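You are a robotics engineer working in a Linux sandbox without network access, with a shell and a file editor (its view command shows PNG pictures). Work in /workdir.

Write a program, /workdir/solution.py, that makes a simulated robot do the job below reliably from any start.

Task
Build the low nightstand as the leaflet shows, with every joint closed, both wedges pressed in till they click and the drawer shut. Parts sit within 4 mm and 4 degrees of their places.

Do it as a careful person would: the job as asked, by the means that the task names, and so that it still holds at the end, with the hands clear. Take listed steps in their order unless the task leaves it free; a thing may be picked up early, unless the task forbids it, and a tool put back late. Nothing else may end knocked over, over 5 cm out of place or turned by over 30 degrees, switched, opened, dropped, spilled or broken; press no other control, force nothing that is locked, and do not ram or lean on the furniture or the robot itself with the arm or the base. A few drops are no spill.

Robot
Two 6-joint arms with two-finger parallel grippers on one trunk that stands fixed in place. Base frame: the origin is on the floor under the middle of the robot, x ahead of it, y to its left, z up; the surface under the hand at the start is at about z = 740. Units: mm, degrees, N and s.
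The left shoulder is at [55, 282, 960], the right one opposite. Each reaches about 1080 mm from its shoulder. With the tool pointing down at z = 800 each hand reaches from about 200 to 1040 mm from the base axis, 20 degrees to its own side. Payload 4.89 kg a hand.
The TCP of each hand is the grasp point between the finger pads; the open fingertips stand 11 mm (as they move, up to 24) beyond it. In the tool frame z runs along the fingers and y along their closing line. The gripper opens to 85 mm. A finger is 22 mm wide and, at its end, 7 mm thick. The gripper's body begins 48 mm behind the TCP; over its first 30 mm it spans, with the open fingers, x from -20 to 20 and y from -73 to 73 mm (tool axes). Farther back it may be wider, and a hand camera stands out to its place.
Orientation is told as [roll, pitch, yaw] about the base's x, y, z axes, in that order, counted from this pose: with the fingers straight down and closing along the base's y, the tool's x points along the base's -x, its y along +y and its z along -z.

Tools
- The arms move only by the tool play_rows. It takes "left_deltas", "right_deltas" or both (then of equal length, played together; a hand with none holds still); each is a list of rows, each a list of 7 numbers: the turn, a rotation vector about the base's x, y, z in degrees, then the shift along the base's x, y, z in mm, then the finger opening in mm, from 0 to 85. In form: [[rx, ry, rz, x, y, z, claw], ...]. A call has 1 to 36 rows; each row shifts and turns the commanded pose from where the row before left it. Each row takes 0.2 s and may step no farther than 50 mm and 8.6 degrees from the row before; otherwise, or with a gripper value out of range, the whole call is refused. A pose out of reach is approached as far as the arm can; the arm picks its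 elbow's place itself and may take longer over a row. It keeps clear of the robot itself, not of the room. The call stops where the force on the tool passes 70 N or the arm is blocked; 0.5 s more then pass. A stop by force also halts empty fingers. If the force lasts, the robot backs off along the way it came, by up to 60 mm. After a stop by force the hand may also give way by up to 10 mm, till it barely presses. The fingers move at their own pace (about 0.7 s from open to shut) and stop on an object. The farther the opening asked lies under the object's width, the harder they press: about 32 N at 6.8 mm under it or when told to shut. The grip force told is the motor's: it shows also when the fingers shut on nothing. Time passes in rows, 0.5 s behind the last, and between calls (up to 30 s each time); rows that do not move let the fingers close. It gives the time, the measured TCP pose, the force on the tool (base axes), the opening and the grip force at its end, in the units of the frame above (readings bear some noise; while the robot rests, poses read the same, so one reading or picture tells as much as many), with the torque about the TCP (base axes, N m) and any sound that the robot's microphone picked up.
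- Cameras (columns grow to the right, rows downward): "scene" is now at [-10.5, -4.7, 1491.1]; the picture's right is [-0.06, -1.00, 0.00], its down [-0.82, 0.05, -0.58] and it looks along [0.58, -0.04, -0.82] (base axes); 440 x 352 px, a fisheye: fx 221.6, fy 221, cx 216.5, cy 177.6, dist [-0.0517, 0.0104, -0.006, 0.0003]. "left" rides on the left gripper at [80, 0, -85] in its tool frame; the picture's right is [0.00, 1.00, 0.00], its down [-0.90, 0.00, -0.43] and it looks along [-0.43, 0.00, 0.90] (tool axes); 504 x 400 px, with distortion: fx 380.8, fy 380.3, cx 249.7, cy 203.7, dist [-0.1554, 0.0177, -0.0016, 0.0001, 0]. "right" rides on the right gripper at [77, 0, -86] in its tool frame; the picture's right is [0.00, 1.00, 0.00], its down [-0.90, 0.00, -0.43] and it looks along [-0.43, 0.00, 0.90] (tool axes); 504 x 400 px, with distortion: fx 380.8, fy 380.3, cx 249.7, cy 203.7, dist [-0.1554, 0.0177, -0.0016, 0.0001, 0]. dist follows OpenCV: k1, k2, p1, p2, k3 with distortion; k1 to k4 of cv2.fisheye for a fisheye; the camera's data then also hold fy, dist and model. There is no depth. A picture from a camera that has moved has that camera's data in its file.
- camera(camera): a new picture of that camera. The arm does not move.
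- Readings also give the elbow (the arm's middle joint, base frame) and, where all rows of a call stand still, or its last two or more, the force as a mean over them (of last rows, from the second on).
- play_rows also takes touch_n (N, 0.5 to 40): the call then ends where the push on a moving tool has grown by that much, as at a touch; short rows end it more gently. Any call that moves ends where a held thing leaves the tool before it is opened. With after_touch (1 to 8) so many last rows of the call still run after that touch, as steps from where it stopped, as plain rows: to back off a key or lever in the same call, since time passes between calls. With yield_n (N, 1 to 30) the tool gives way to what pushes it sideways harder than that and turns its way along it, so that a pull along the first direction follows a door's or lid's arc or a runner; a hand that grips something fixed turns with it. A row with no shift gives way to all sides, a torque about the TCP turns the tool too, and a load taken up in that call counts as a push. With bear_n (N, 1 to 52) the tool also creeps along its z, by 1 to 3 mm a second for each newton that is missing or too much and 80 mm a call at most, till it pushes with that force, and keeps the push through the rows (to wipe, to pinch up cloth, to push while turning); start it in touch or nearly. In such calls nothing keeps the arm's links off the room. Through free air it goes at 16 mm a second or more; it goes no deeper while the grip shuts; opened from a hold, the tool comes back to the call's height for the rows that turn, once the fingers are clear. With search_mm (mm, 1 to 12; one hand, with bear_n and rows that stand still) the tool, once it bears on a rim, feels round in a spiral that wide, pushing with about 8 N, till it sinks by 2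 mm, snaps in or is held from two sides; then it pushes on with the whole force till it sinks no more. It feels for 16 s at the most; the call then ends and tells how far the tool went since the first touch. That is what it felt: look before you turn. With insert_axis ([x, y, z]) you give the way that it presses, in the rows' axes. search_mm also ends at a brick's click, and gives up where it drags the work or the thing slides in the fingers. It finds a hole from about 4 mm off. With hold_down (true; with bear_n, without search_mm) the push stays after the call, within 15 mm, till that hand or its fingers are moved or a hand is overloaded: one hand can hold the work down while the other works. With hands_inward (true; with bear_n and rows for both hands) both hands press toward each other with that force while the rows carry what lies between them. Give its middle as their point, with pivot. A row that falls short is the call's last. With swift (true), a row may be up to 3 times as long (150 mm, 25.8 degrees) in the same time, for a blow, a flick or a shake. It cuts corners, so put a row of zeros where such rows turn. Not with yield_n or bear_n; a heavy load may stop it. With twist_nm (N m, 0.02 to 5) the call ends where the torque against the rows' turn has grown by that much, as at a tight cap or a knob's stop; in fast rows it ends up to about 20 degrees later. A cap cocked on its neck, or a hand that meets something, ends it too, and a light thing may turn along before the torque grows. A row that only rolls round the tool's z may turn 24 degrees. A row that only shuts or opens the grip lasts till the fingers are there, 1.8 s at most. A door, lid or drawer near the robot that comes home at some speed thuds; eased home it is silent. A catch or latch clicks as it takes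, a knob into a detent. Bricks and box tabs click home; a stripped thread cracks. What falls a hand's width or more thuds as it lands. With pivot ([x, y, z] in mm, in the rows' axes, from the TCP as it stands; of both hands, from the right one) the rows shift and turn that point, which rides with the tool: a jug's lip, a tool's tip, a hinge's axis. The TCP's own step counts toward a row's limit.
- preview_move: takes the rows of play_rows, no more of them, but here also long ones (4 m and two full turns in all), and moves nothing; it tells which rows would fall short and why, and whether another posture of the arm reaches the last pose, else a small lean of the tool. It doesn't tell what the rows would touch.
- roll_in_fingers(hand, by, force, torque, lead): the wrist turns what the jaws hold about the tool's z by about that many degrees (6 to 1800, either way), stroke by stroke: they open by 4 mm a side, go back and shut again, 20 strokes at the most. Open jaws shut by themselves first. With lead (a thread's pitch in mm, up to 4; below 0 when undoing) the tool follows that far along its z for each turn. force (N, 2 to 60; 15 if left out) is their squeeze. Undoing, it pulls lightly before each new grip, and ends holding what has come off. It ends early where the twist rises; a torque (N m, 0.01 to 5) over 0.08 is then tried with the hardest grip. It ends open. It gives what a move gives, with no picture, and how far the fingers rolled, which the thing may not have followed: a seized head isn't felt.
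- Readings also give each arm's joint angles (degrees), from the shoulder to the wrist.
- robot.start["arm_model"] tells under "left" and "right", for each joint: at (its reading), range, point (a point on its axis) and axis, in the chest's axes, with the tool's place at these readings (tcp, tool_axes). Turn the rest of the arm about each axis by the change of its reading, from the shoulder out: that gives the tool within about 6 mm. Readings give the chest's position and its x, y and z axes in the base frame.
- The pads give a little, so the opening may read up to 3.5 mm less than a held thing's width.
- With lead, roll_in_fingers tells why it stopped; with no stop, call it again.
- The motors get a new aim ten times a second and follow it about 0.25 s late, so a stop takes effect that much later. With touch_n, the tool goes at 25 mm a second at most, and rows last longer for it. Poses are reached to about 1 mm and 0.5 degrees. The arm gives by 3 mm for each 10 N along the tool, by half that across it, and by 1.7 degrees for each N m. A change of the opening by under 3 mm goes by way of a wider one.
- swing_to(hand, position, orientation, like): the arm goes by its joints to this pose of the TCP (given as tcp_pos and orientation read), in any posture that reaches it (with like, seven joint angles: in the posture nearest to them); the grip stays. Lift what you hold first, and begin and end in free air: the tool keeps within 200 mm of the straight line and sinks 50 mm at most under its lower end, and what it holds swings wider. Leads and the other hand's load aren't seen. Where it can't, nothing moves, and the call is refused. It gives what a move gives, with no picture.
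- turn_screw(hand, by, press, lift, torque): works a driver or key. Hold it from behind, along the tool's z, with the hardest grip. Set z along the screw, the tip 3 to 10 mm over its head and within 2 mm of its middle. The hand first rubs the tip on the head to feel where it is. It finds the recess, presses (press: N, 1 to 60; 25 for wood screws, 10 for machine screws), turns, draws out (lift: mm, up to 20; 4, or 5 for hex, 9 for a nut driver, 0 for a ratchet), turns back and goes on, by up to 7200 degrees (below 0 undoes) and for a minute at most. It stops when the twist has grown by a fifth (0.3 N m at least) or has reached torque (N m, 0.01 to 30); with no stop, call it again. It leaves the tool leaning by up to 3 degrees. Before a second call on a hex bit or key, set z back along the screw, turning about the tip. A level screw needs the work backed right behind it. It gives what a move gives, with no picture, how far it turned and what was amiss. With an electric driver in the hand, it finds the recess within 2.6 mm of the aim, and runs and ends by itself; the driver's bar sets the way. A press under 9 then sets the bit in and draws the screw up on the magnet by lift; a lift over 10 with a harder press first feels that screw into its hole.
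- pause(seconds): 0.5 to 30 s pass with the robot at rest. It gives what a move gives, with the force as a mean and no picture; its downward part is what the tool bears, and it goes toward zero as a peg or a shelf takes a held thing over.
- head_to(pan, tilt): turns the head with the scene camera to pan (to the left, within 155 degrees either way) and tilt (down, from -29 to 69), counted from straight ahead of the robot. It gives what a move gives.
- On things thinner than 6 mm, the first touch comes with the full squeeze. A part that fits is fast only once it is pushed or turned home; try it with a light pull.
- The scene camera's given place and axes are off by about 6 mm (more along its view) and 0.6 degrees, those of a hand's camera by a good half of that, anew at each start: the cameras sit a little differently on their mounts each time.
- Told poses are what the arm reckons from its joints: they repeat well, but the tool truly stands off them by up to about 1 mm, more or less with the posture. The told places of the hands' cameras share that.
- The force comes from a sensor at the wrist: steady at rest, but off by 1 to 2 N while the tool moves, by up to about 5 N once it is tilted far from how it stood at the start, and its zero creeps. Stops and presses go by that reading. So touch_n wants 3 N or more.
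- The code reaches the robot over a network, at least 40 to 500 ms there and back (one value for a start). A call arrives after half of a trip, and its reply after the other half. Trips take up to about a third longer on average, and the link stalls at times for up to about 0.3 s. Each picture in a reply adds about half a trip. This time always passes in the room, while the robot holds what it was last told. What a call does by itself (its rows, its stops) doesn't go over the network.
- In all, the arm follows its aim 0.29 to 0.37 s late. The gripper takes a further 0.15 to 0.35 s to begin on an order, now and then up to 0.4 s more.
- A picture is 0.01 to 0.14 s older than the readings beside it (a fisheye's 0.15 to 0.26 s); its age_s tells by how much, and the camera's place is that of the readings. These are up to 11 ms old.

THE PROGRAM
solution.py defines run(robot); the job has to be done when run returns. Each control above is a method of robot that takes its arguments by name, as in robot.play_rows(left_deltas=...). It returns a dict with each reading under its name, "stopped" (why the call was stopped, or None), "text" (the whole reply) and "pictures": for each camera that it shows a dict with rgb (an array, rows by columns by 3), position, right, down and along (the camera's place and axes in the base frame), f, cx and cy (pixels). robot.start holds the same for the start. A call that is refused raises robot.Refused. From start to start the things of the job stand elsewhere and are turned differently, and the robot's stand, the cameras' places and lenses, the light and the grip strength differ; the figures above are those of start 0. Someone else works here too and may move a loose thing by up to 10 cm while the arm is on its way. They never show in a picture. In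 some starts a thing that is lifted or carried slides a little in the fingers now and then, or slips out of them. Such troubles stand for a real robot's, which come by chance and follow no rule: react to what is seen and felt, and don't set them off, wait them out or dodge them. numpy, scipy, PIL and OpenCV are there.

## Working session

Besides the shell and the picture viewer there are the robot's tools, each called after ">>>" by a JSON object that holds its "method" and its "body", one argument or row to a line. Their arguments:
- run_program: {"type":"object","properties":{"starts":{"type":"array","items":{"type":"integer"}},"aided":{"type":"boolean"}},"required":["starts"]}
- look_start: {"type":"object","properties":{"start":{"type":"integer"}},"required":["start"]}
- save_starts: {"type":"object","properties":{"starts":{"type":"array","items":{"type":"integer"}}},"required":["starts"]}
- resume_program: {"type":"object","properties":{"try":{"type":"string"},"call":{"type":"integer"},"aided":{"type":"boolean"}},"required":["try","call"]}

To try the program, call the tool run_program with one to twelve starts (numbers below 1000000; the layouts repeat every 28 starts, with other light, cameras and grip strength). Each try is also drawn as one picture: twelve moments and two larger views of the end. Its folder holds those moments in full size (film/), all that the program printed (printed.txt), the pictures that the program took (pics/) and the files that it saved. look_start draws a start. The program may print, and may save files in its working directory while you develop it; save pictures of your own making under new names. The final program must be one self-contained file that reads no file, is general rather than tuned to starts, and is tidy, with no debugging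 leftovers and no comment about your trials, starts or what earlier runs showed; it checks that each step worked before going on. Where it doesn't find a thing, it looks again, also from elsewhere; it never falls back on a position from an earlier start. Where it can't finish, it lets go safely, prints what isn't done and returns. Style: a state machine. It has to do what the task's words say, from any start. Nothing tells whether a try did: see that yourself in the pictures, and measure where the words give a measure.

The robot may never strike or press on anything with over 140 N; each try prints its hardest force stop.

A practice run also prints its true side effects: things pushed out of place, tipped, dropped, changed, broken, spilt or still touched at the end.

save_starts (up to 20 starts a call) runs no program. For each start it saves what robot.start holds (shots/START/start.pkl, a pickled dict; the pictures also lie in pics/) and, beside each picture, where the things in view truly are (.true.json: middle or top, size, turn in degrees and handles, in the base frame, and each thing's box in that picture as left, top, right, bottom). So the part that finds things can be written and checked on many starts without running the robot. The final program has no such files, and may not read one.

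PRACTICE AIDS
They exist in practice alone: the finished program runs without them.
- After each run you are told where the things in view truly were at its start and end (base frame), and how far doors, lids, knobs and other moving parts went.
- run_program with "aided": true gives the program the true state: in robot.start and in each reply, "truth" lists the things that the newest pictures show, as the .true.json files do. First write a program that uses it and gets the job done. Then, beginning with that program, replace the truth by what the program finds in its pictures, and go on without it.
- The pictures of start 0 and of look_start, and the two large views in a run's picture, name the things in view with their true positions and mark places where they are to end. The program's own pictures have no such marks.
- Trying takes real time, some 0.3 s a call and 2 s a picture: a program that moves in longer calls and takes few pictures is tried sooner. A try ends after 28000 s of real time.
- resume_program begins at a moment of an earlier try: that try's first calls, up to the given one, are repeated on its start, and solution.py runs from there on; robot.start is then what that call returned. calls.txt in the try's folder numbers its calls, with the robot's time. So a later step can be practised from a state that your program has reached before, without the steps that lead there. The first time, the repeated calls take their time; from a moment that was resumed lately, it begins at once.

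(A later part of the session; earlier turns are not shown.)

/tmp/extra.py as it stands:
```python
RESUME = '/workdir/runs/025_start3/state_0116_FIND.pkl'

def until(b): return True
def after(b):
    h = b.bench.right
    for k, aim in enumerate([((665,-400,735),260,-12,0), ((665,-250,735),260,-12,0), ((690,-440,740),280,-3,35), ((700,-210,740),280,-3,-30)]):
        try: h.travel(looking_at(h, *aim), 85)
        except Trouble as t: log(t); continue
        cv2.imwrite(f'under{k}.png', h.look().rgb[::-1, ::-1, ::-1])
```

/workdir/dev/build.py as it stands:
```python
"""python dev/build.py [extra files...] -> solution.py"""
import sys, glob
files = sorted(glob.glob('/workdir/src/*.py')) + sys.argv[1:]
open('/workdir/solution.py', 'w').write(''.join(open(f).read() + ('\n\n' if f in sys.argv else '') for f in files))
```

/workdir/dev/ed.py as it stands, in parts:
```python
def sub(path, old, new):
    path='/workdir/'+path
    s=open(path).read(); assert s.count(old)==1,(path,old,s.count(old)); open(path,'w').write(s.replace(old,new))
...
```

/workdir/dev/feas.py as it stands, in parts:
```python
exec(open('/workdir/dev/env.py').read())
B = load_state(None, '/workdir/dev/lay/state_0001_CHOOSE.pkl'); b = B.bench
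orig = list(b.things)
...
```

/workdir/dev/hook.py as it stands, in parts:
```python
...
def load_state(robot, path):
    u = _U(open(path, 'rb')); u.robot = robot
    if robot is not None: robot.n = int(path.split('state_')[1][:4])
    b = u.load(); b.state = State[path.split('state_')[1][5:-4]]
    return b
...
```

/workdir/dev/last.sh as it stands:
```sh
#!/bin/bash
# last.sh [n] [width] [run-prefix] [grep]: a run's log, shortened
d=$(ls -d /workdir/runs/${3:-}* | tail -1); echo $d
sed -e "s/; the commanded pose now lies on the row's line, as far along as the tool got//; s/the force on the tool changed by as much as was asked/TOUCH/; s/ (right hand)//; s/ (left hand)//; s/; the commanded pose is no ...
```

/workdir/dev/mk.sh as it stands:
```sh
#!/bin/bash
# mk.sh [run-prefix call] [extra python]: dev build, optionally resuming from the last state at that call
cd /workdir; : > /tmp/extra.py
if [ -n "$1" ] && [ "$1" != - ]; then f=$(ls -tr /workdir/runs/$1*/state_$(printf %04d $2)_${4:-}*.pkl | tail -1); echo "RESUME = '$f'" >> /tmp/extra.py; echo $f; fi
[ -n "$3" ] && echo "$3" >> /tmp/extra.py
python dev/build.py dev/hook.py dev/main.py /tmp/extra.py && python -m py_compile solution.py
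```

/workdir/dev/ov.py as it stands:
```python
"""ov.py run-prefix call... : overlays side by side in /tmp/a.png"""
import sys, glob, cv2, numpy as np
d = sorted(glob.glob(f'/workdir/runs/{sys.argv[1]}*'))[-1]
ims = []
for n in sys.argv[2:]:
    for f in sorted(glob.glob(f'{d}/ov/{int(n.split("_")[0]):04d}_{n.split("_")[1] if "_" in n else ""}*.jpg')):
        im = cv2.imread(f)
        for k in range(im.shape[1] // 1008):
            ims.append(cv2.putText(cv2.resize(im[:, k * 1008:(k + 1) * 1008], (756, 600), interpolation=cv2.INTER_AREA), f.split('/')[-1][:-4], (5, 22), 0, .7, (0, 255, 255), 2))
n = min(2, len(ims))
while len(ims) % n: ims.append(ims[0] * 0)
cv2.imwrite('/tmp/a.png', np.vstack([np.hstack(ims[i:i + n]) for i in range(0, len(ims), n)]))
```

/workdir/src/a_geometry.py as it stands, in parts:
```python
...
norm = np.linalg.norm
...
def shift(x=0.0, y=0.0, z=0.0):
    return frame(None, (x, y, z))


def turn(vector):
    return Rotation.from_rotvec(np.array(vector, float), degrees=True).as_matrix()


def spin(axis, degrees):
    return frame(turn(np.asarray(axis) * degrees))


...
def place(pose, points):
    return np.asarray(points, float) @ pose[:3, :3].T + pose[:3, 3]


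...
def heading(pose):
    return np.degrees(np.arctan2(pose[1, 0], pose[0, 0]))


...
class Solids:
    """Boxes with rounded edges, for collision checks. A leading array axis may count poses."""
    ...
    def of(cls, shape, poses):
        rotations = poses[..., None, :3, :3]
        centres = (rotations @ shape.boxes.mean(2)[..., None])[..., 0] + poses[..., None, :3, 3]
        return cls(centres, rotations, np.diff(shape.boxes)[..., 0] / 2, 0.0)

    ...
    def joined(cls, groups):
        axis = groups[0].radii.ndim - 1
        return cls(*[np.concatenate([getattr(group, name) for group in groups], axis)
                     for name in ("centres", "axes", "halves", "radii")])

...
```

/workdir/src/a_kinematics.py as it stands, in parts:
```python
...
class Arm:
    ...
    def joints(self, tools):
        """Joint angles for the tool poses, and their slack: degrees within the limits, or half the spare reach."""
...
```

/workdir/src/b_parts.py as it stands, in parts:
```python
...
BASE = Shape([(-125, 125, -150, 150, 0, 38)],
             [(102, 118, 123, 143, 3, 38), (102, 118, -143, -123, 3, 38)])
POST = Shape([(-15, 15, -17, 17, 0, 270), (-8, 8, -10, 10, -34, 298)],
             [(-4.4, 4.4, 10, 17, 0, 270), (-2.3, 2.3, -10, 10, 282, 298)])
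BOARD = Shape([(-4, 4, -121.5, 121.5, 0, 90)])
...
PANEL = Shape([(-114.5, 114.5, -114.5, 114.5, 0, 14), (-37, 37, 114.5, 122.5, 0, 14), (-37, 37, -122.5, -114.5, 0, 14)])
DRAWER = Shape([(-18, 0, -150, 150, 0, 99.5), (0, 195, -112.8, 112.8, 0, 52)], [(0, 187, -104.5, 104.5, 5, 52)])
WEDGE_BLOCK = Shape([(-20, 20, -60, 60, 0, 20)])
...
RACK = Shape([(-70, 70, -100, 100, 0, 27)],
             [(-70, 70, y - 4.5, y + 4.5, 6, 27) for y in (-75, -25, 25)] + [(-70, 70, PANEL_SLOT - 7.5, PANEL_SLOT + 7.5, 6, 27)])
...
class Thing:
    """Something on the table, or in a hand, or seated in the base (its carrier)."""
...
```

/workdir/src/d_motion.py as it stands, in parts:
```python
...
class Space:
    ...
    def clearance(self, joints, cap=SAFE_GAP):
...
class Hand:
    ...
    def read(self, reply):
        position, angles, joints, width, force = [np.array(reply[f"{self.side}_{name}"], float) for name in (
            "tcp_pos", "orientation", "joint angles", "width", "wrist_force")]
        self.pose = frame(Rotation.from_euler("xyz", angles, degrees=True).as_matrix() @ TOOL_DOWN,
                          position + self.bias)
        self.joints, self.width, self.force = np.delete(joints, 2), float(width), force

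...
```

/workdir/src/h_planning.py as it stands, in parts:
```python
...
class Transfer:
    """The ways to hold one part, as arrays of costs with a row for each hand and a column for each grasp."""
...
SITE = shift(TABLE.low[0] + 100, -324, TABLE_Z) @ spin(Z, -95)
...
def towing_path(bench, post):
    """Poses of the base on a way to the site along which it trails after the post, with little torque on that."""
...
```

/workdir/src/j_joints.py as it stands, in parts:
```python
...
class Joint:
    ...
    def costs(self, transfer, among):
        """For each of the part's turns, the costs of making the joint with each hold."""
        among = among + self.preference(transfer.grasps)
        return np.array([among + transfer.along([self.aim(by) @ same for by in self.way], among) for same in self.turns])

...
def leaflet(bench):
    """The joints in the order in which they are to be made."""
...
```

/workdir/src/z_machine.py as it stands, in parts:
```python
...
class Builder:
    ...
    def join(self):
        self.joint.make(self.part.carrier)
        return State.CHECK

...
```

```bash
cd /workdir; sed -i "s/; b = B.bench$/; b = B.bench; b.failed = []/" dev/feas.py; (time python dev/feas.py "[(th,x,y) for th,x in ((-90,815),(-95,825),(-100,835)) for y in (-300,-325,-350)]") 2>&1 | grep -v '^$' > /tmp/f1.txt & (python dev/feas.py "[(th,x,y) for th,x in ((-85,815),(-80,815),(-105,840)) for y in (-300,-325,-350)]") > /tmp/f2.txt; wait; cat /tmp/f1.txt /tmp/f2.txt; python dev/feas.py "[(-95,790,-324,True)]" | cut -c1-230
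```

```text
                   postL|       b1|       b2|       b3|     armL|     armR|       wL|       wR|    panel|   drawer
 -90  815 -300   - /  - |  - / 1.7|  - / 0.0|  - / 0.0|  - / 1.5| 2.0/ 1.4|  - / 1.6|  - / 1.2| 1.2/  - | 1.2/  - 
 -90  815 -325   - /  - |  - / 1.8|  - / 0.0|  - / 0.0|  - / 1.5| 2.4/ 1.4|  - / 1.6|  - / 1.2| 1.5/  - | 1.9/  - 
 -90  815 -350   - /  - |  - / 1.9|  - / 0.0|  - / 0.0|  - / 1.5| 3.6/ 1.4|  - / 1.6|  - / 1.2| 1.7/  - | 3.0/  - 
-95 825 -300 intrudes
 -95  825 -325   - / 2.1|  - / 1.6|  - / 0.0|  - / 0.0|  - / 1.5| 3.1/ 1.4|  - / 1.6|  - / 1.2| 1.7/  - | 2.8/  - 
 -95  825 -350   - /  - |  - / 1.6|  - / 0.0|  - / 0.0|  - / 1.5|  - / 1.4|  - / 1.6|  - / 1.2| 2.1/  - | 3.8/  - 
-100 835 -300 intrudes
-100  835 -325   - / 0.9|  - / 1.7|  - / 0.0|  - / 0.0|  - / 1.7|  - / 1.4|  - / 1.6|  - / 1.2| 2.9/  - |  - /  - 
-100  835 -350   - / 1.4|  - / 1.8|  - / 0.0|  - / 0.0|  - / 1.5|  - / 1.4|  - / 1.6|  - / 1.2| 3.8/  - | 4.6/  - 
real	0m21.990s
user	0m18.800s
sys	0m2.534s
                   postL|       b1|       b2|       b3|     armL|     armR|       wL|       wR|    panel|   drawer
 -85  815 -300   - /  - |  - / 2.5|  - / 0.0|  - / 0.0|  - / 1.5| 2.0/ 1.4|  - / 1.6|  - / 1.2| 1.0/  - | 1.2/  - 
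 -85  815 -325   - /  - |  - / 2.5|  - / 0.0|  - / 0.0|  - / 1.5| 2.3/ 1.4|  - / 1.6|  - / 1.2| 1.0/  - | 1.7/  - 
 -85  815 -350   - /  - |  - / 2.2|  - / 0.0|  - / 0.0|  - / 1.5| 3.5/ 1.4|  - / 1.6|  - / 1.2| 1.3/  - | 2.7/  - 
 -80  815 -300   - /  - |  - / 2.2|  - / 0.0|  - / 0.0|  - / 1.5| 2.0/ 1.4|  - / 1.6|  - / 1.2| 1.0/  - | 1.2/  - 
 -80  815 -325   - /  - |  - / 2.1|  - / 0.0|  - / 0.0|  - / 1.5| 2.4/ 1.4|  - / 1.6|  - / 1.2| 1.0/  - | 1.6/  - 
 -80  815 -350   - /  - |  - / 2.1|  - / 0.0|  - / 0.0|  - / 1.5| 3.2/ 1.4|  - / 1.6|  - / 1.2| 1.0/  - | 2.7/  - 
-105 840 -300 intrudes
-105 840 -325 intrudes
-105  840 -350   - / 0.6|  - / 1.5|  - / 0.0|  - / 0.0|  - / 2.5|  - / 1.4|  - / 1.6|  - / 1.2|  - /  - |  - /  - 
                   postL|       b1|       b2|       b3|     armL|     armR|       wL|       wR|    panel|   drawer
    left post right 0.6 61 w 34.0 cover 0.86 local [-5.95  0.   79.93] [ 0.87  0.   -0.5 ] dir [ 0.08  0.86 -0.5 ] cam [0.04 0.5  0.87] [[-24.93  67.    37.21  73.66  35.49  54.06]] [18.82]
    lowest back board right 0.2 30 w 8.0 cover 1.0 local [ 0.   36.   69.19] [-0. -0. -1.] dir [-0.  0. -1.] cam [-1.    0.09  0.  ] [[-11.47  43.88  72.97 116.85  90.    -6.47]] [48.53]
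    middle back board right 0.0 75 w 8.0 cover 1.0 local [ 0.    0.   51.19] [-0. -0. -1.] dir [-0.  0. -1.] cam [-1.    0.09  0.  ] [[-11.8   35.07  76.88 111.95  90.    -6.8 ]] [48.2]
    top back board right 0.0 257 w 8.0 cover 1.0 local [ 0.    0.   51.19] [-0. -0. -1.] dir [-0.  0. -1.] cam [-1.    0.09  0.  ] [[-11.8   31.53  68.91 100.44  90.    -6.8 ]] [48.2]
    left side arm right 1.5 68 w 38.0 cover 0.35 local [-119.25  -25.27    9.  ] [0.5  0.87 0.  ] dir [ 0.82 -0.57  0.  ] cam [-0.57 -0.82  0.  ] [[  8.8   56.7   70.35 217.05 133.8  -90.  ]] [30.2]
    right side arm left 2.0 22 w 26.0 cover 0.53 local [-116.77   -4.     30.79] [ 0.71  0.   -0.71] dir [-0.06 -0.7  -0.71] cam [ 0.06  0.7  -0.71] [[ 32.97  51.08  41.78 117.99  51.36 -53.09]] [24.31]
    right side arm right 1.4 315 w 26.0 cover 0.69 local [-112.62   -4.     26.  ] [-0. -0. -1.] dir [ 0.  0. -1.] cam [-0.09 -1.   -0.  ] [[ -2.27  13.73  84.61  98.34  90.   -87.27]] [53.73]
    left wedge right 1.4 100 w 6.0 cover 0.28 local [ 0.    3.94 45.7 ] [-0.   -0.26 -0.97] dir [-0.26  0.02 -0.97] cam [ 0.96 -0.08 -0.26] [[-10.31  63.52   0.    48.58  91.37 174.87]] [-48.24]
    right wedge right 1.2 300 w 6.0 cover 0.38 local [ 0.    0.   44.22] [-0. -0. -1.] dir [-0.  0. -1.] cam [ 1.   -0.09 -0.  ] [[-13.37  11.05  83.47  94.52  90.   171.63]] [1.37]
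    top panel left 1.5 11 w 14.0 cover 1.0 local [-94.6  -18.91   7.  ] [0.97 0.26 0.  ] dir [ 0.17 -0.98  0.  ] cam [-0.98 -0.17  0.  ] [[ 22.13  74.83  32.4  197.23  32.13  90.  ]] [13.69]
    drawer left 1.2 25 w 18.0 cover 0.94 local [-9.   -7.45 89.17] [ 0.    0.5  -0.87] dir [ 0.5  -0.04 -0.87] cam [-0.86  0.08 -0.5 ] [[ 36.43  67.38   6.93 100.54 105.11  27.89]] [-1.75]
 -95  790 -324   - / 0.6|  - / 0.2|  - / 0.0|  - / 0.0|  - / 1.5| 2.0/ 1.4|  - / 1.4|  - / 1.2| 1.5/  - | 1.2/  - 
```

```bash
cd /workdir; cat > /tmp/scan.py <<'E'
__name__='x'
exec(open('/workdir/dev/feas.py').read())
def postcost(th, xc, yc):
    b.base.pose = shift(xc, yc, 740) @ spin(Z, th)
    b.things = [t for t in orig if t.shape in (BASE, RACK, WEDGE_BLOCK, PANEL, DRAWER, BOARD)]
    if Solids.of(BASE,b.base.pose).clearance(Solids.joined([Solids.of(t.shape,t.pose) for t in b.things if t is not b.base]),20)[0]<12: return '    x    '
    rail = place(b.base.pose, [(110,-116,0),(110,116,0),(-60,116,0),(-60,-116,0)])[:,0].min()
    if rail < 698: return '    o    '
    js = leaflet(b); p = Thing('p', POST, js[0].seat); p.carrier = b.base; b.things.append(p); js[0].part = p
    j = js[1]; T = Transfer(b, Thing(j.name, j.shape, j.seat)); c = j.costs(T, T.any + T.grasps.flaws).min(0)
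    return '/'.join('%4.1f' % r.min() if np.isfinite(r).any() else '  - ' for r in c)
for th in eval(sys.argv[1]):
    print('theta', th)
    for x in (815, 835, 855, 880, 905):
        print('  ', x, '|'.join(postcost(th, x, y) for y in (-230,-260,-290,-320,-350,-380,-410)), flush=True)
E
python /tmp/scan.py "(-20,-35,-50,-60)" > /tmp/f1.txt & python /tmp/scan.py "(-70,-80,-100,-110)" > /tmp/f2.txt; wait; cat /tmp/f1.txt /tmp/f2.txt
```

```text
theta -20
   815     x    |    x    |    x    |    x    |    x    |  - / 0.6|  - / 0.6
   835     x    |    x    |    x    |    x    |    x    |  - / 0.6|  - / 0.6
   855     x    |    x    |    x    |    x    |  - / 0.6|  - / 0.6|  - / 0.6
   880     x    |    x    |  - / 0.6|  - / 0.6|  - / 0.6|  - / 0.6|  - / 0.6
   905   - / 1.7|  - / 0.9|  - / 0.6|  - / 0.6|  - / 0.6|  - / 0.6|  - / 0.6
theta -35
   815     x    |    x    |    x    |    x    |  - / 0.7|  - / 0.6|  - / 0.6
   835     x    |    x    |    x    |    x    |  - / 0.8|  - / 0.6|  - / 0.6
   855     x    |    x    |    x    |  - / 0.8|  - / 0.8|  - / 0.6|  - / 0.6
   880     x    |  - / 2.1|  - / 1.5|  - / 0.9|  - / 0.8|  - / 0.6|  - / 0.6
   905   - /  - |  - /  - |  - /  - |  - / 2.9|  - / 2.1|  - / 1.3|  - / 0.7
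theta -50
   815     x    |    x    |    x    |    o    |    o    |    o    |    o    
   835     x    |    x    |    x    |  - / 2.2|  - / 1.3|  - / 0.9|  - / 0.8
   855     x    |    x    |  - /  - |  - / 2.4|  - / 1.4|  - / 0.9|  - / 0.8
   880     x    |    x    |  - /  - |  - /  - |  - / 2.9|  - / 2.2|  - / 1.7
   905     x    |  - /  - |  - /  - |  - /  - |  - /  - |  - /  - |  - /  - 
theta -60
   815     x    |    x    |    x    |    o    |    o    |    o    |    o    
   835     x    |    x    |    x    |  - /  - |  - /  - |  - /  - |  - /  - 
   855     x    |    x    |  - /  - |  - /  - |  - /  - |  - /  - |  - /  - 
   880     x    |    x    |  - /  - |  - /  - |  - /  - |  - /  - |  - /  - 
   905     x    |  - /  - |  - /  - |  - /  - |  - /  - |  - /  - |  - /  - 
theta -70
   815     x    |    x    |    x    |    o    |    o    |    o    |    o    
   835     x    |    x    |    x    |  - /  - |  - /  - |  - /  - |  - /  - 
   855     x    |    x    |  - /  - |  - /  - |  - /  - |  - /  - |  - /  - 
   880     x    |    x    |  - /  - |  - /  - |  - /  - |  - /  - |  - /  - 
   905     x    |    x    |  - /  - |  - /  - |  - /  - |  - /  - |  - /  - 
theta -80
   815     x    |    x    |    x    |    o    |    o    |    o    |    o    
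   835     x    |    x    |    x    |  - /  - |  - /  - |  - /  - |  - /  - 
   855     x    |    x    |    x    |  - /  - |  - /  - |  - /  - |  - /  - 
   880     x    |    x    |    x    |  - /  - |  - /  - |  - /  - |  - /  - 
   905     x    |    x    |  - /  - |  - /  - |  - /  - |  - /  - |  - /  - 
theta -100
   815     x    |    x    |    x    |    x    |    o    |    o    |    o    
   835     x    |    x    |    x    |    x    |  - / 1.4|  - / 2.1|  - /  - 
   855     x    |    x    |    x    |    x    |  - /  - |  - /  - |  - /  - 
   880     x    |    x    |    x    |    x    |  - /  - |  - /  - |  - /  - 
   905     x    |    x    |    x    |    x    |  - /  - |  - /  - |  - /  - 
theta -110
   815     x    |    x    |    x    |    x    |    o    |    o    |    o    
   835     x    |    x    |    x    |    x    |    x    |    o    |    o    
   855     x    |    x    |    x    |    x    |    x    |  - / 0.6|  - / 0.6
   880     x    |    x    |    x    |    x    |  - / 0.6|  - / 0.9|  - / 1.8
   905     x    |    x    |  - / 0.6|  - / 1.0|  - / 1.7|  - /  - |  - /  - 
```

```bash
cd /workdir; cat > /tmp/paths.py <<'E'
exec(open('/workdir/dev/env.py').read())
B = load_state(None, '/workdir/runs/025_start3/state_0092_TOW.pkl'); b = B.bench; post = B.joints[0].part
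def P(x,y,t): return shift(x,y,740) @ spin(Z,t)
def show(a, c, v=False):
    global SITE
    b.base.pose = P(*a); SITE = P(*c)
    path = towing_path(b, post)
    st = np.array([(*p[:2,3], heading(p)) for p in path]); steps = np.diff(st,axis=0)*(1,1,np.radians(165))
    lev = np.array([turn(Z*t) @ post.local[:3,3] for t in (st[1:,2]+st[:-1,2])/2]); L = norm(steps,axis=1)+.1
    tq = (165*steps[:,2]-lev[:,0]*steps[:,1]+lev[:,1]*steps[:,0])/L
    print(a, c, 'len %.0f'%L.sum(), 'tq', tq.round(), 'ymin %.0f' % min(place(p,BASE.corners)[:,1].min() for p in path), 'rail %.0f' % min(place(p,(110,-116,0))[0] for p in path))
    if v: print(st.round().tolist())
for mid in [(880,-320,-35),(875,-345,-40),(850,-345,-48),(880,-300,-25),(900,-260,-18)]:
    show((950,-111,5), mid); show((925,-108,10), mid); show(mid,(818,-312,-87),True)
E
python /tmp/paths.py
```

```text
(950, -111, 5) (880, -320, -35) len 261 tq [ 9.  9.  9. 10. 11. 13. 15. 17. 19.] ymin -515 rail 899
(925, -108, 10) (880, -320, -35) len 259 tq [0. 3. 3. 3. 4. 4. 4. 4. 5.] ymin -515 rail 904
(880, -320, -35) (818, -312, -87) len 313 tq [-66. -43. -25. -12.  -6. -13. -20. -44. -26.] ymin -515 rail 620
[[880.0, -320.0, -35.0], [837.0, -312.0, -64.0], [802.0, -315.0, -79.0], [780.0, -319.0, -86.0], [769.0, -320.0, -88.0], [762.0, -323.0, -89.0], [751.0, -331.0, -90.0], [746.0, -319.0, -95.0], [789.0, -320.0, -90.0], [818.0, -312.0, -87.0]]
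(950, -111, 5) (875, -345, -40) len 285 tq [4. 4. 4. 4. 5. 5. 6. 6. 6.] ymin -540 rail 885
(925, -108, 10) (875, -345, -40) len 287 tq [-2.  1.  1.  0.  0.  0. -0. -0. -1.] ymin -540 rail 885
(875, -345, -40) (818, -312, -87) len 190 tq [-76. -33.  -7.  -2.  -2.  -2.  -2.  -3.  -8.] ymin -540 rail 685
[[875.0, -345.0, -40.0], [830.0, -330.0, -75.0], [804.0, -323.0, -87.0], [799.0, -319.0, -89.0], [800.0, -318.0, -90.0], [803.0, -317.0, -89.0], [805.0, -317.0, -89.0], [807.0, -317.0, -88.0], [810.0, -319.0, -87.0], [818.0, -312.0, -87.0]]
(950, -111, 5) (850, -345, -48) len 301 tq [2. 2. 2. 2. 2. 2. 2. 2. 2.] ymin -538 rail 837
(925, -108, 10) (850, -345, -48) len 308 tq [-3. -1. -1. -1. -2. -2. -3. -3. -4.] ymin -538 rail 837
(850, -345, -48) (818, -312, -87) len 180 tq [-76. -25.  -6.  -3.  -4.  -3.  -4.  -4.  -8.] ymin -538 rail 672
[[850.0, -345.0, -48.0], [805.0, -335.0, -82.0], [788.0, -325.0, -90.0], [790.0, -320.0, -91.0], [794.0, -318.0, -91.0], [798.0, -318.0, -90.0], [801.0, -317.0, -89.0], [806.0, -317.0, -88.0], [809.0, -319.0, -87.0], [818.0, -312.0, -87.0]]
(950, -111, 5) (880, -300, -25) len 302 tq [12. 12. 13. 14. 17. 20. 26. 48. 44.] ymin -501 rail 872
(925, -108, 10) (880, -300, -25) len 273 tq [ 9. 12. 12. 14. 16. 19. 25. 45. 26.] ymin -496 rail 896
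(880, -300, -25) (818, -312, -87) len 398 tq [-29. -10. -40. -58. -52. -43. -22. -45. -23.] ymin -495 rail 619
[[880.0, -300.0, -25.0], [892.0, -272.0, -20.0], [887.0, -279.0, -23.0], [862.0, -298.0, -37.0], [822.0, -312.0, -61.0], [780.0, -323.0, -79.0], [743.0, -336.0, -90.0], [745.0, -319.0, -95.0], [791.0, -320.0, -90.0], [818.0, -312.0, -87.0]]
(950, -111, 5) (900, -260, -18) len 284 tq [14. 14. 16. 19. 23. 33. 41. 24. 25.] ymin -456 rail 945
(925, -108, 10) (900, -260, -18) len 213 tq [10. 10. 11. 13. 14. 17. 22. 47. 16.] ymin -453 rail 953
(900, -260, -18) (818, -312, -87) len 385 tq [-14. -14. -15. -16. -18. -29. -52. -68. -50.] ymin -495 rail 708
[[900.0, -260.0, -18.0], [907.0, -242.0, -14.0], [922.0, -235.0, -8.0], [942.0, -241.0, -4.0], [956.0, -260.0, -5.0], [955.0, -281.0, -10.0], [933.0, -290.0, -22.0], [896.0, -301.0, -43.0], [851.0, -318.0, -70.0], [818.0, -312.0, -87.0]]
```

```bash
cd /workdir; dev/mk.sh 025_start3 92 "
def until(b): return True
def after(B):
    b = B.bench
    for goal in [(890,-290,-22),(818,-312,-87),(860,-312,-60),(818,-312,-87)]:
        G = shift(*goal[:2],740) @ spin(Z, goal[2])
        for k in range(3):
            path = [blend(b.base.pose, G, s) for s in np.linspace(0,1,9)]
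            tow(b, B.joints[0].part, path); log('TOWED', goal, pose_text(b.base.pose))
            if gap(b.base.pose, G)[0] < 12 and gap(b.base.pose, G)[1] < 3: break
" TOW
```

```text
/workdir/runs/025_start3/state_0092_TOW.pkl
```

>>> {"method": "resume_program", "body": {
  "try": "025_start3",
  "call": 92,
  "aided": true
}}

```text
start 3: the program ran to its end; ended at 356 s after 35 calls; force stops 0; side effects: none; picture: runs/027_start3/film.png
truly, at the start (base frame, mm): nightstand base middle [950.0, -111.0, 759.0], turned -85.0 degrees; grooved post middle [907.0, -327.0, 755.0], turned -89.0 degrees; left side arm middle [788.0, -560.0, 765.0], turned 163.0 degrees; grooved post middle [943.0, -390.0, 755.0], turned -91.0 degrees; right side arm middle [943.0, -592.0, 765.0], turned 27.0 degrees; back board middle [900.0, 97.0, 791.0], turned 0.0 degrees; back board middle [900.0, 147.0, 791.0], turned 0.0 degrees; back board middle [900.0, 197.0, 791.0], turned 0.0 degrees; lugged top panel middle [900.0, 247.0, 861.0], turned 0.0 degrees; oak-fronted drawer box middle [898.0, 414.0, 790.0], turned 174.0 degrees; walnut wedge middle [753.0, -80.0, 765.0], turned -90.0 degrees; walnut wedge middle [753.0, -140.0, 765.0], turned -90.0 degrees
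truly, at the end (base frame, mm): nightstand base middle [812.0, -302.0, 759.0], turned -173.0 degrees; grooved post middle [694.0, -429.0, 909.0], turned 7.0 degrees; left side arm middle [773.0, -628.0, 765.0], turned 164.0 degrees; grooved post middle [759.0, -264.0, 793.0], turned -52.0 degrees; right side arm middle [943.0, -592.0, 765.0], turned 27.0 degrees; back board middle [900.0, 97.0, 791.0], turned 0.0 degrees; back board middle [900.0, 147.0, 791.0], turned 0.0 degrees; back board middle [900.0, 197.0, 791.0], turned 0.0 degrees; lugged top panel middle [900.0, 247.0, 861.0], turned 0.0 degrees; oak-fronted drawer box middle [898.0, 414.0, 790.0], turned 174.0 degrees; walnut wedge middle [753.0, -80.0, 765.0], turned -90.0 degrees; walnut wedge middle [753.0, -140.0, 765.0], turned -90.0 degrees
CRASH
calls 127 t 355.4 made 1
```

```bash
cd /workdir; dev/last.sh 70 200 '' 'TOWED|FIT base|c=0 |Error|Trouble'
```

```text
/workdir/runs/027_start3
96 t=255.8  Rx1 d=[0.0 0.0 0.0] c=0 -> [1067.7 -234.9 869.5] [0.1 -59.7 3.9] F[-4.8 1.1 2.6] M[-0.01 -0.09 -0.15] w=34.0 g=37.6 
97 t=264.0  Rx36 d=[-115.8 -197.6 1.5] c=0 -> [952.8 -430.4 869.7] [0.3 -59.5 -20.6] F[-1.9 6.2 0.5] M[0.33 -0.17 -0.32] w=34.0 g=37.4 
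98 t=265.8  Rx4 d=[-13.7 -20.3 0.0] c=0 -> [939.6 -449.7 869.9] [0.2 -59.4 -23.1] F[-1.9 6.8 0.2] M[0.42 -0.08 -0.28] w=34.0 g=37.3 
   FIT base 2 n=534 share=0.62 moved [ 7.9  3.5  0.  -0.   0.  -2.2] mine-true [0.7 0.3 0.0] tilt 0
TOWED (890 -290 -22) [898.4 -284.3 740.0] rot [0.0 0.0 -25.03]
108 t=296.8  Rx1 d=[0.0 0.0 0.0] c=0 -> [940.9 -455.2 845.3] [-0.5 59.8 -115.2] F[-2.7 1.1 2.2] M[-0.27 -0.13 -0.35] w=30.0 g=38.2 
109 t=299.4  Rx8 d=[0.6 -3.3 1.5] c=0 -> [942.1 -456.2 846.5] [-0.6 60.0 -113.3] F[-3.7 7.2 1.5] M[-0.27 -0.14 -0.96] w=30.0 g=38.0 
   FIT base 2 n=536 share=0.74 moved [ 5.5  0.7  0.  -0.   0.  -1.2] mine-true [0.2 -1.7 0.0] tilt 0
TOWED (890 -290 -22) [898.6 -285.2 740.0] rot [0.0 0.01 -24.68]
119 t=330.6  Rx1 d=[0.0 0.0 0.0] c=0 -> [942.6 -455.5 857.8] [0.3 -59.9 65.2] F[-3.5 1.3 2.8] M[-0.28 -0.06 -0.34] w=30.0 g=37.9 
120 t=338.8  Rx36 d=[-187.9 -0.6 1.5] c=0 -> [755.6 -455.8 858.4] [0.5 -59.5 22.3] F[-3.5 2.1 -1.2] M[-0.12 -0.04 0.45] w=30.4 g=37.8 
121 t=342.6  Rx14 d=[-66.6 27.3 -0.0] c=0 -> [689.3 -428.8 858.3] [0.4 -59.9 4.5] F[-3.0 -0.3 1.5] M[0.03 0.28 0.77] w=30.4 g=37.4 
   FIT base 2 n=573 share=0.41 moved [-3.1  2.7 -0.  -0.  -0.   1.7] mine-true [0.5 -3.3 -0.0] tilt 0
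    tow(b B.joints[0].part path); log('TOWED' goal pose_text(b.base.pose))
```

```bash
cd /workdir; dev/last.sh 9 200; python dev/ov.py 027 104 127 && echo ok
```

```text
/workdir/runs/027_start3
  File "solution.py" line 1884 in tow
    survey_base(bench RESTING)
    ~~~~~~~~~~~^^^^^^^^^^^^^^^^
  File "solution.py" line 1278 in survey_base
    confirm(views base spread)
    ~~~~~~~^^^^^^^^^^^^^^^^^^^^^
  File "solution.py" line 1125 in confirm
    raise Lost(thing)
<run_path>.Lost: the base is not where it was
ok
```

View /tmp/a.png

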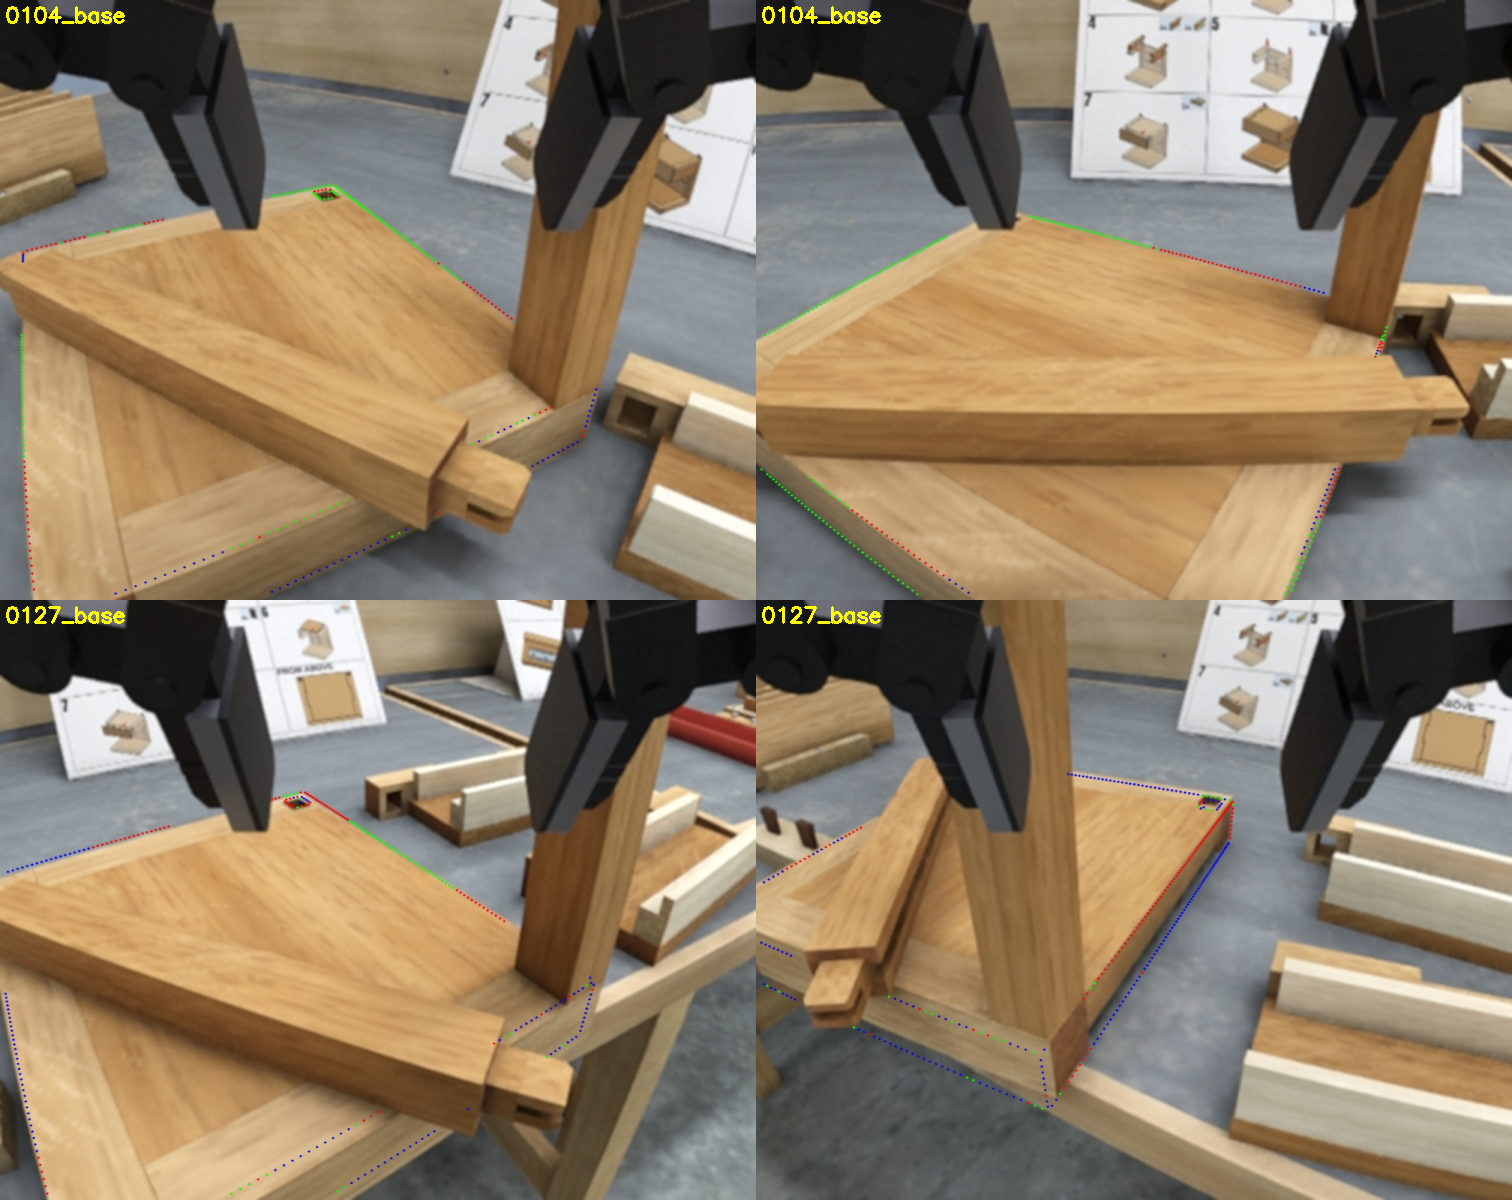

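```bash
cd /workdir; dev/last.sh 400 200 025_start0 '^(2[5-9]|3[0-7]) '; python - <<'E'
import cv2, numpy as np, glob
d='runs/025_start0/ov/'
fs=sorted(glob.glob(d+'*'))[:6]; print(fs)
ims=[cv2.putText(cv2.resize(cv2.imread(f)[:,:1008],(504,400),interpolation=cv2.INTER_AREA),f.split('/')[-1],(5,22),0,.7,(0,255,255),2) for f in fs]
cv2.imwrite('/tmp/a.png', np.vstack([np.hstack(ims[:3]),np.hstack(ims[3:])]))
E
```

```text
/workdir/runs/025_start0
25 t=36.4 cam 'right'} 
26 t=39.6  Rx11 d=[-257.2 -252.1 200.8] c=85 -> [480.9 -599.5 1129.7] [0.0 -0.3 0.1] F[0.5 0.2 0.3] M[-0.01 0.07 0.01] w=85.1 g=0.2 
27 t=73.6  Rx16 d=[441.3 289.3 -289.4] c=42 -> [922.4 -310.0 840.3] [-0.2 0.3 0.1] F[0.3 0.1 0.9] M[0.02 0.02 0.02] w=41.9 g=0.1 
28 t=73.6 cam 'right'} 
29 t=77.3 {'touch_n': 12} Rx9 d=[-0.3 0.1 -65.8] c=42 -> [922.6 -310.2 791.8] [0.2 0.1 0.7] F[0.3 -0.7 3.1] M[0.04 0.04 0.01] w=41.9 g=0.1 ["stopped in row 9: TOUCH"]
30 t=79.9 {'touch_n': 25} Rx6 d=[0.1 -0.2 45.0] c=42 -> [922.5 -310.6 836.5] [0.0 0.0 0.7] F[0.6 0.6 0.2] M[-0.07 0.08 -0.01] w=41.9 g=0.1 
31 t=83.1  Rx2 d=[-0.3 0.9 3.8] c=42 -> [922.3 -309.5 839.8] [0.0 0.1 0.2] F[0.2 0.3 0.4] M[-0.02 0.02 0.0] w=41.9 g=0.1 
32 t=83.1 cam 'right'} 
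33 t=85.6  Rx2 d=[-6.3 5.9 0.4] c=42 -> [915.6 -303.7 840.8] [0.0 0.1 0.2] F[0.4 -0.1 -0.1] M[0.03 0.05 0.0] w=41.9 g=0.0 
34 t=89.1 {'touch_n': 12} Rx9 d=[0.6 0.2 -66.4] c=42 -> [916.5 -303.3 773.4] [0.0 0.1 0.2] F[0.6 -0.4 0.4] M[0.07 0.07 0.01] w=41.9 g=0.0 
35 t=91.3  Rx1 d=[0.0 0.0 0.0] c=0 -> [916.5 -303.3 773.7] [0.1 0.1 0.2] F[0.8 -0.6 1.3] M[0.07 -0.11 -0.02] w=33.9 g=32.0 
36 t=93.1  Rx5 d=[0.0 0.0 40.0] c=0 -> [917.3 -303.3 813.8] [0.1 -0.2 0.2] F[0.0 0.6 -1.8] M[-0.05 -0.15 -0.01] w=33.9 g=31.3 
37 t=93.1 cam 'right'} 
['runs/025_start0/ov/0028_post.jpg', 'runs/025_start0/ov/0032_post.jpg', 'runs/025_start0/ov/0037_post.jpg', 'runs/025_start0/ov/0039_post.jpg', 'runs/025_start0/ov/0044_post.jpg', 'runs/025_start0/ov/0046_post.jpg']
```

View /tmp/a.png

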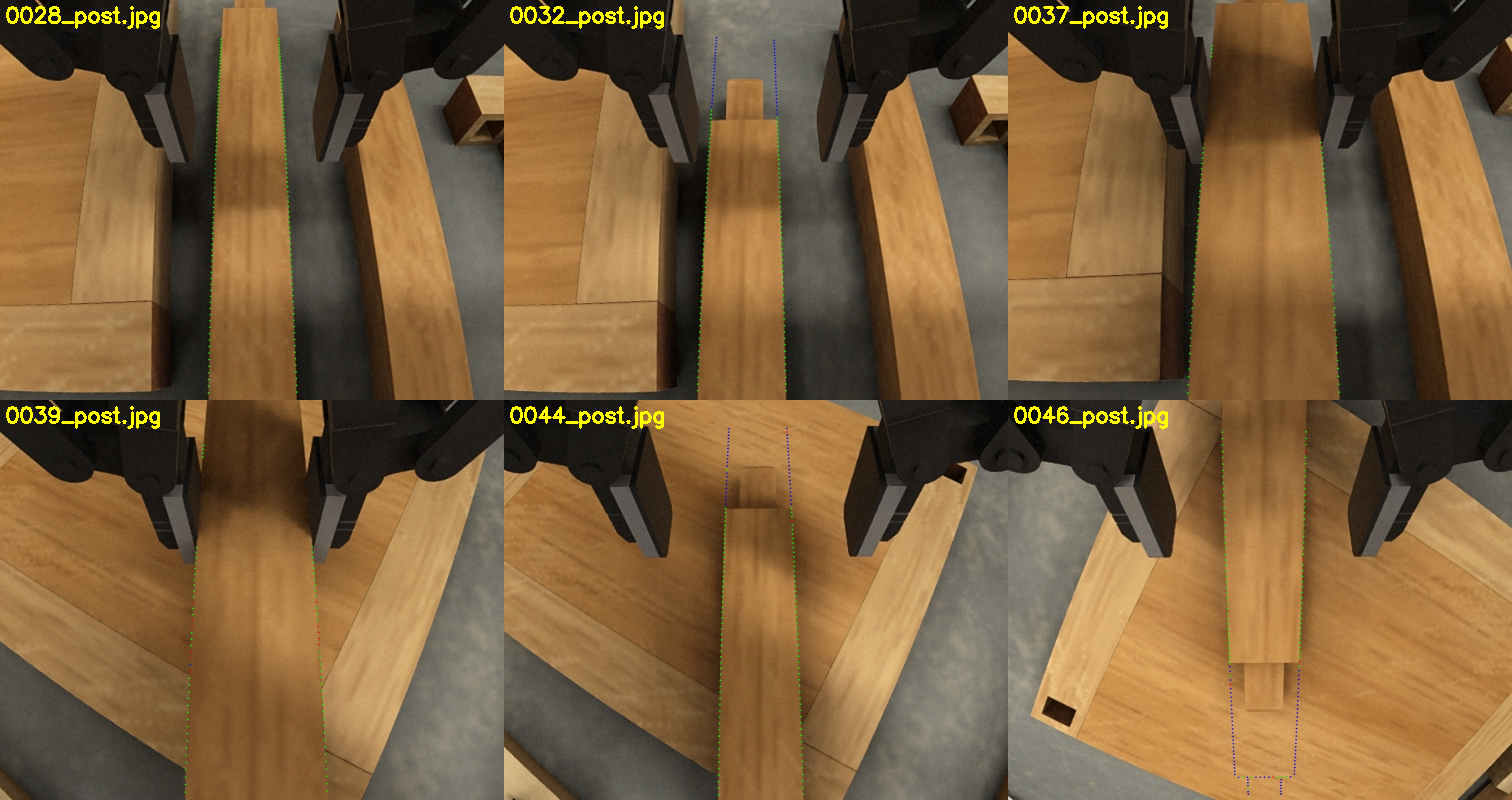

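```bash
cd /workdir; cat dev/ed.py dev/env.py; cat > /tmp/e.py <<'E'
exec(open('/workdir/dev/ed.py').read())
sub('b_parts', """             [(102, 118, 123, 143, 3, 38), (102, 118, -143, -123, 3, 38)])""",
 """             [(102, 118, 123, 143, 3, 38), (102, 118, -143, -123, 3, 38), (-95, 125, -116, 116, 0, 16)])""")
E
echo
```

```text
def sub(path, old, new):
    path='/workdir/'+path
    s=open(path).read(); assert s.count(old)==1,(path,old,s.count(old)); open(path,'w').write(s.replace(old,new))
def between(path, a, b, new):
    path='/workdir/'+path
    s=open(path).read(); i=s.index(a); j=s.index(b,i) if b else len(s); open(path,'w').write(s[:i]+new+s[j:])
import sys, os, pickle, glob, json, time
os.environ['OMP_NUM_THREADS'] = '1'
for _f in sorted(glob.glob('/workdir/src/*.py')):
    exec(compile(open(_f).read(), _f, 'exec'))
np.set_printoptions(suppress=True, linewidth=200, precision=2)
def draw(v, things, all_things=None, sc=2, span=2):
    im = cv2.resize(np.ascontiguousarray(v.rgb[:, :, ::-1]), None, fx=sc, fy=sc, interpolation=cv2.INTER_CUBIC)
    for t in things:
        m = EdgeMatch(v, t, all_things or things, span)
        for p, o, w in zip(m.pixels, m.offsets, m.weights):
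            c = (255, 0, 0) if w < .2 else (0, 255, 0) if abs(o) < .7 else (0, 0, 255)
            cv2.circle(im, tuple(np.round(((p + .5) * sc - .5) * 16).astype(int)), 14, c, -1, cv2.LINE_AA, 4)
    return np.ascontiguousarray(im[::-1, ::-1]) if not v.fisheye else im
def mosaic(ims, n, path):
    ims = list(ims)
    while len(ims) % n: ims.append(np.zeros_like(ims[0]))
    cv2.imwrite(path, np.vstack([np.hstack(ims[i:i+n]) for i in range(0, len(ims), n)]))
def load_survey(d):
    start, out = pickle.load(open(f'{d}/survey.pkl', 'rb'))
    class R: pass
    R.start = start
    b = Bench(R); views = []; truth = {}
    for side, reading, r in out:
        h = getattr(b, side)
        for k in b.hands: k.read(reading)
        v = View(r['pictures'][side], h); v.screens = h.screens(h.pose) + h.other.screens(); views.append(v)
        for t in r.get('truth', []): truth[(t['name'], tuple(t['centre']))] = t
    return b, views, list(truth.values())
def load_view(b, path):
    """a picture of a run as a View of the bench's hand"""
    pic = json.load(open(path.replace('.png', '.json'))); pic['rgb'] = cv2.imread(path)[:, :, ::-1].copy()
    h = b.left if 'left' in os.path.basename(path) else b.right
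    v = View(pic, h); v.screens = h.screens(v.told @ inv(h.mount)); return v
_cwd = os.getcwd(); os.chdir('/tmp'); exec(open('/workdir/dev/hook.py').read()); os.chdir(_cwd)
def log(*a): print(*a)
def rel(a, b):
    d = inv(a) @ b
    return np.r_[d[:3, 3], turn_vector(d[:3, :3])].round(2)
def state(run, n, tag=''):
    return load_state(None, sorted(glob.glob(f'/workdir/runs/{run}*/state_{n:04d}_{tag}*.pkl'), key=os.path.getmtime)[-1])
def pic(run, n):
    d = sorted(glob.glob(f'/workdir/runs/{run}*'))[-1]
    calls = [int(l.split()[0]) for l in open(d + '/log.txt') if ' camera{' in l]
    files = sorted([f for f in glob.glob(d + '/pics/*.png') if not os.path.basename(f).startswith('000')], key=lambda f: int(os.path.basename(f).split('_')[0]))
    return files[len(files) - len(calls) + calls.index(n)]
```

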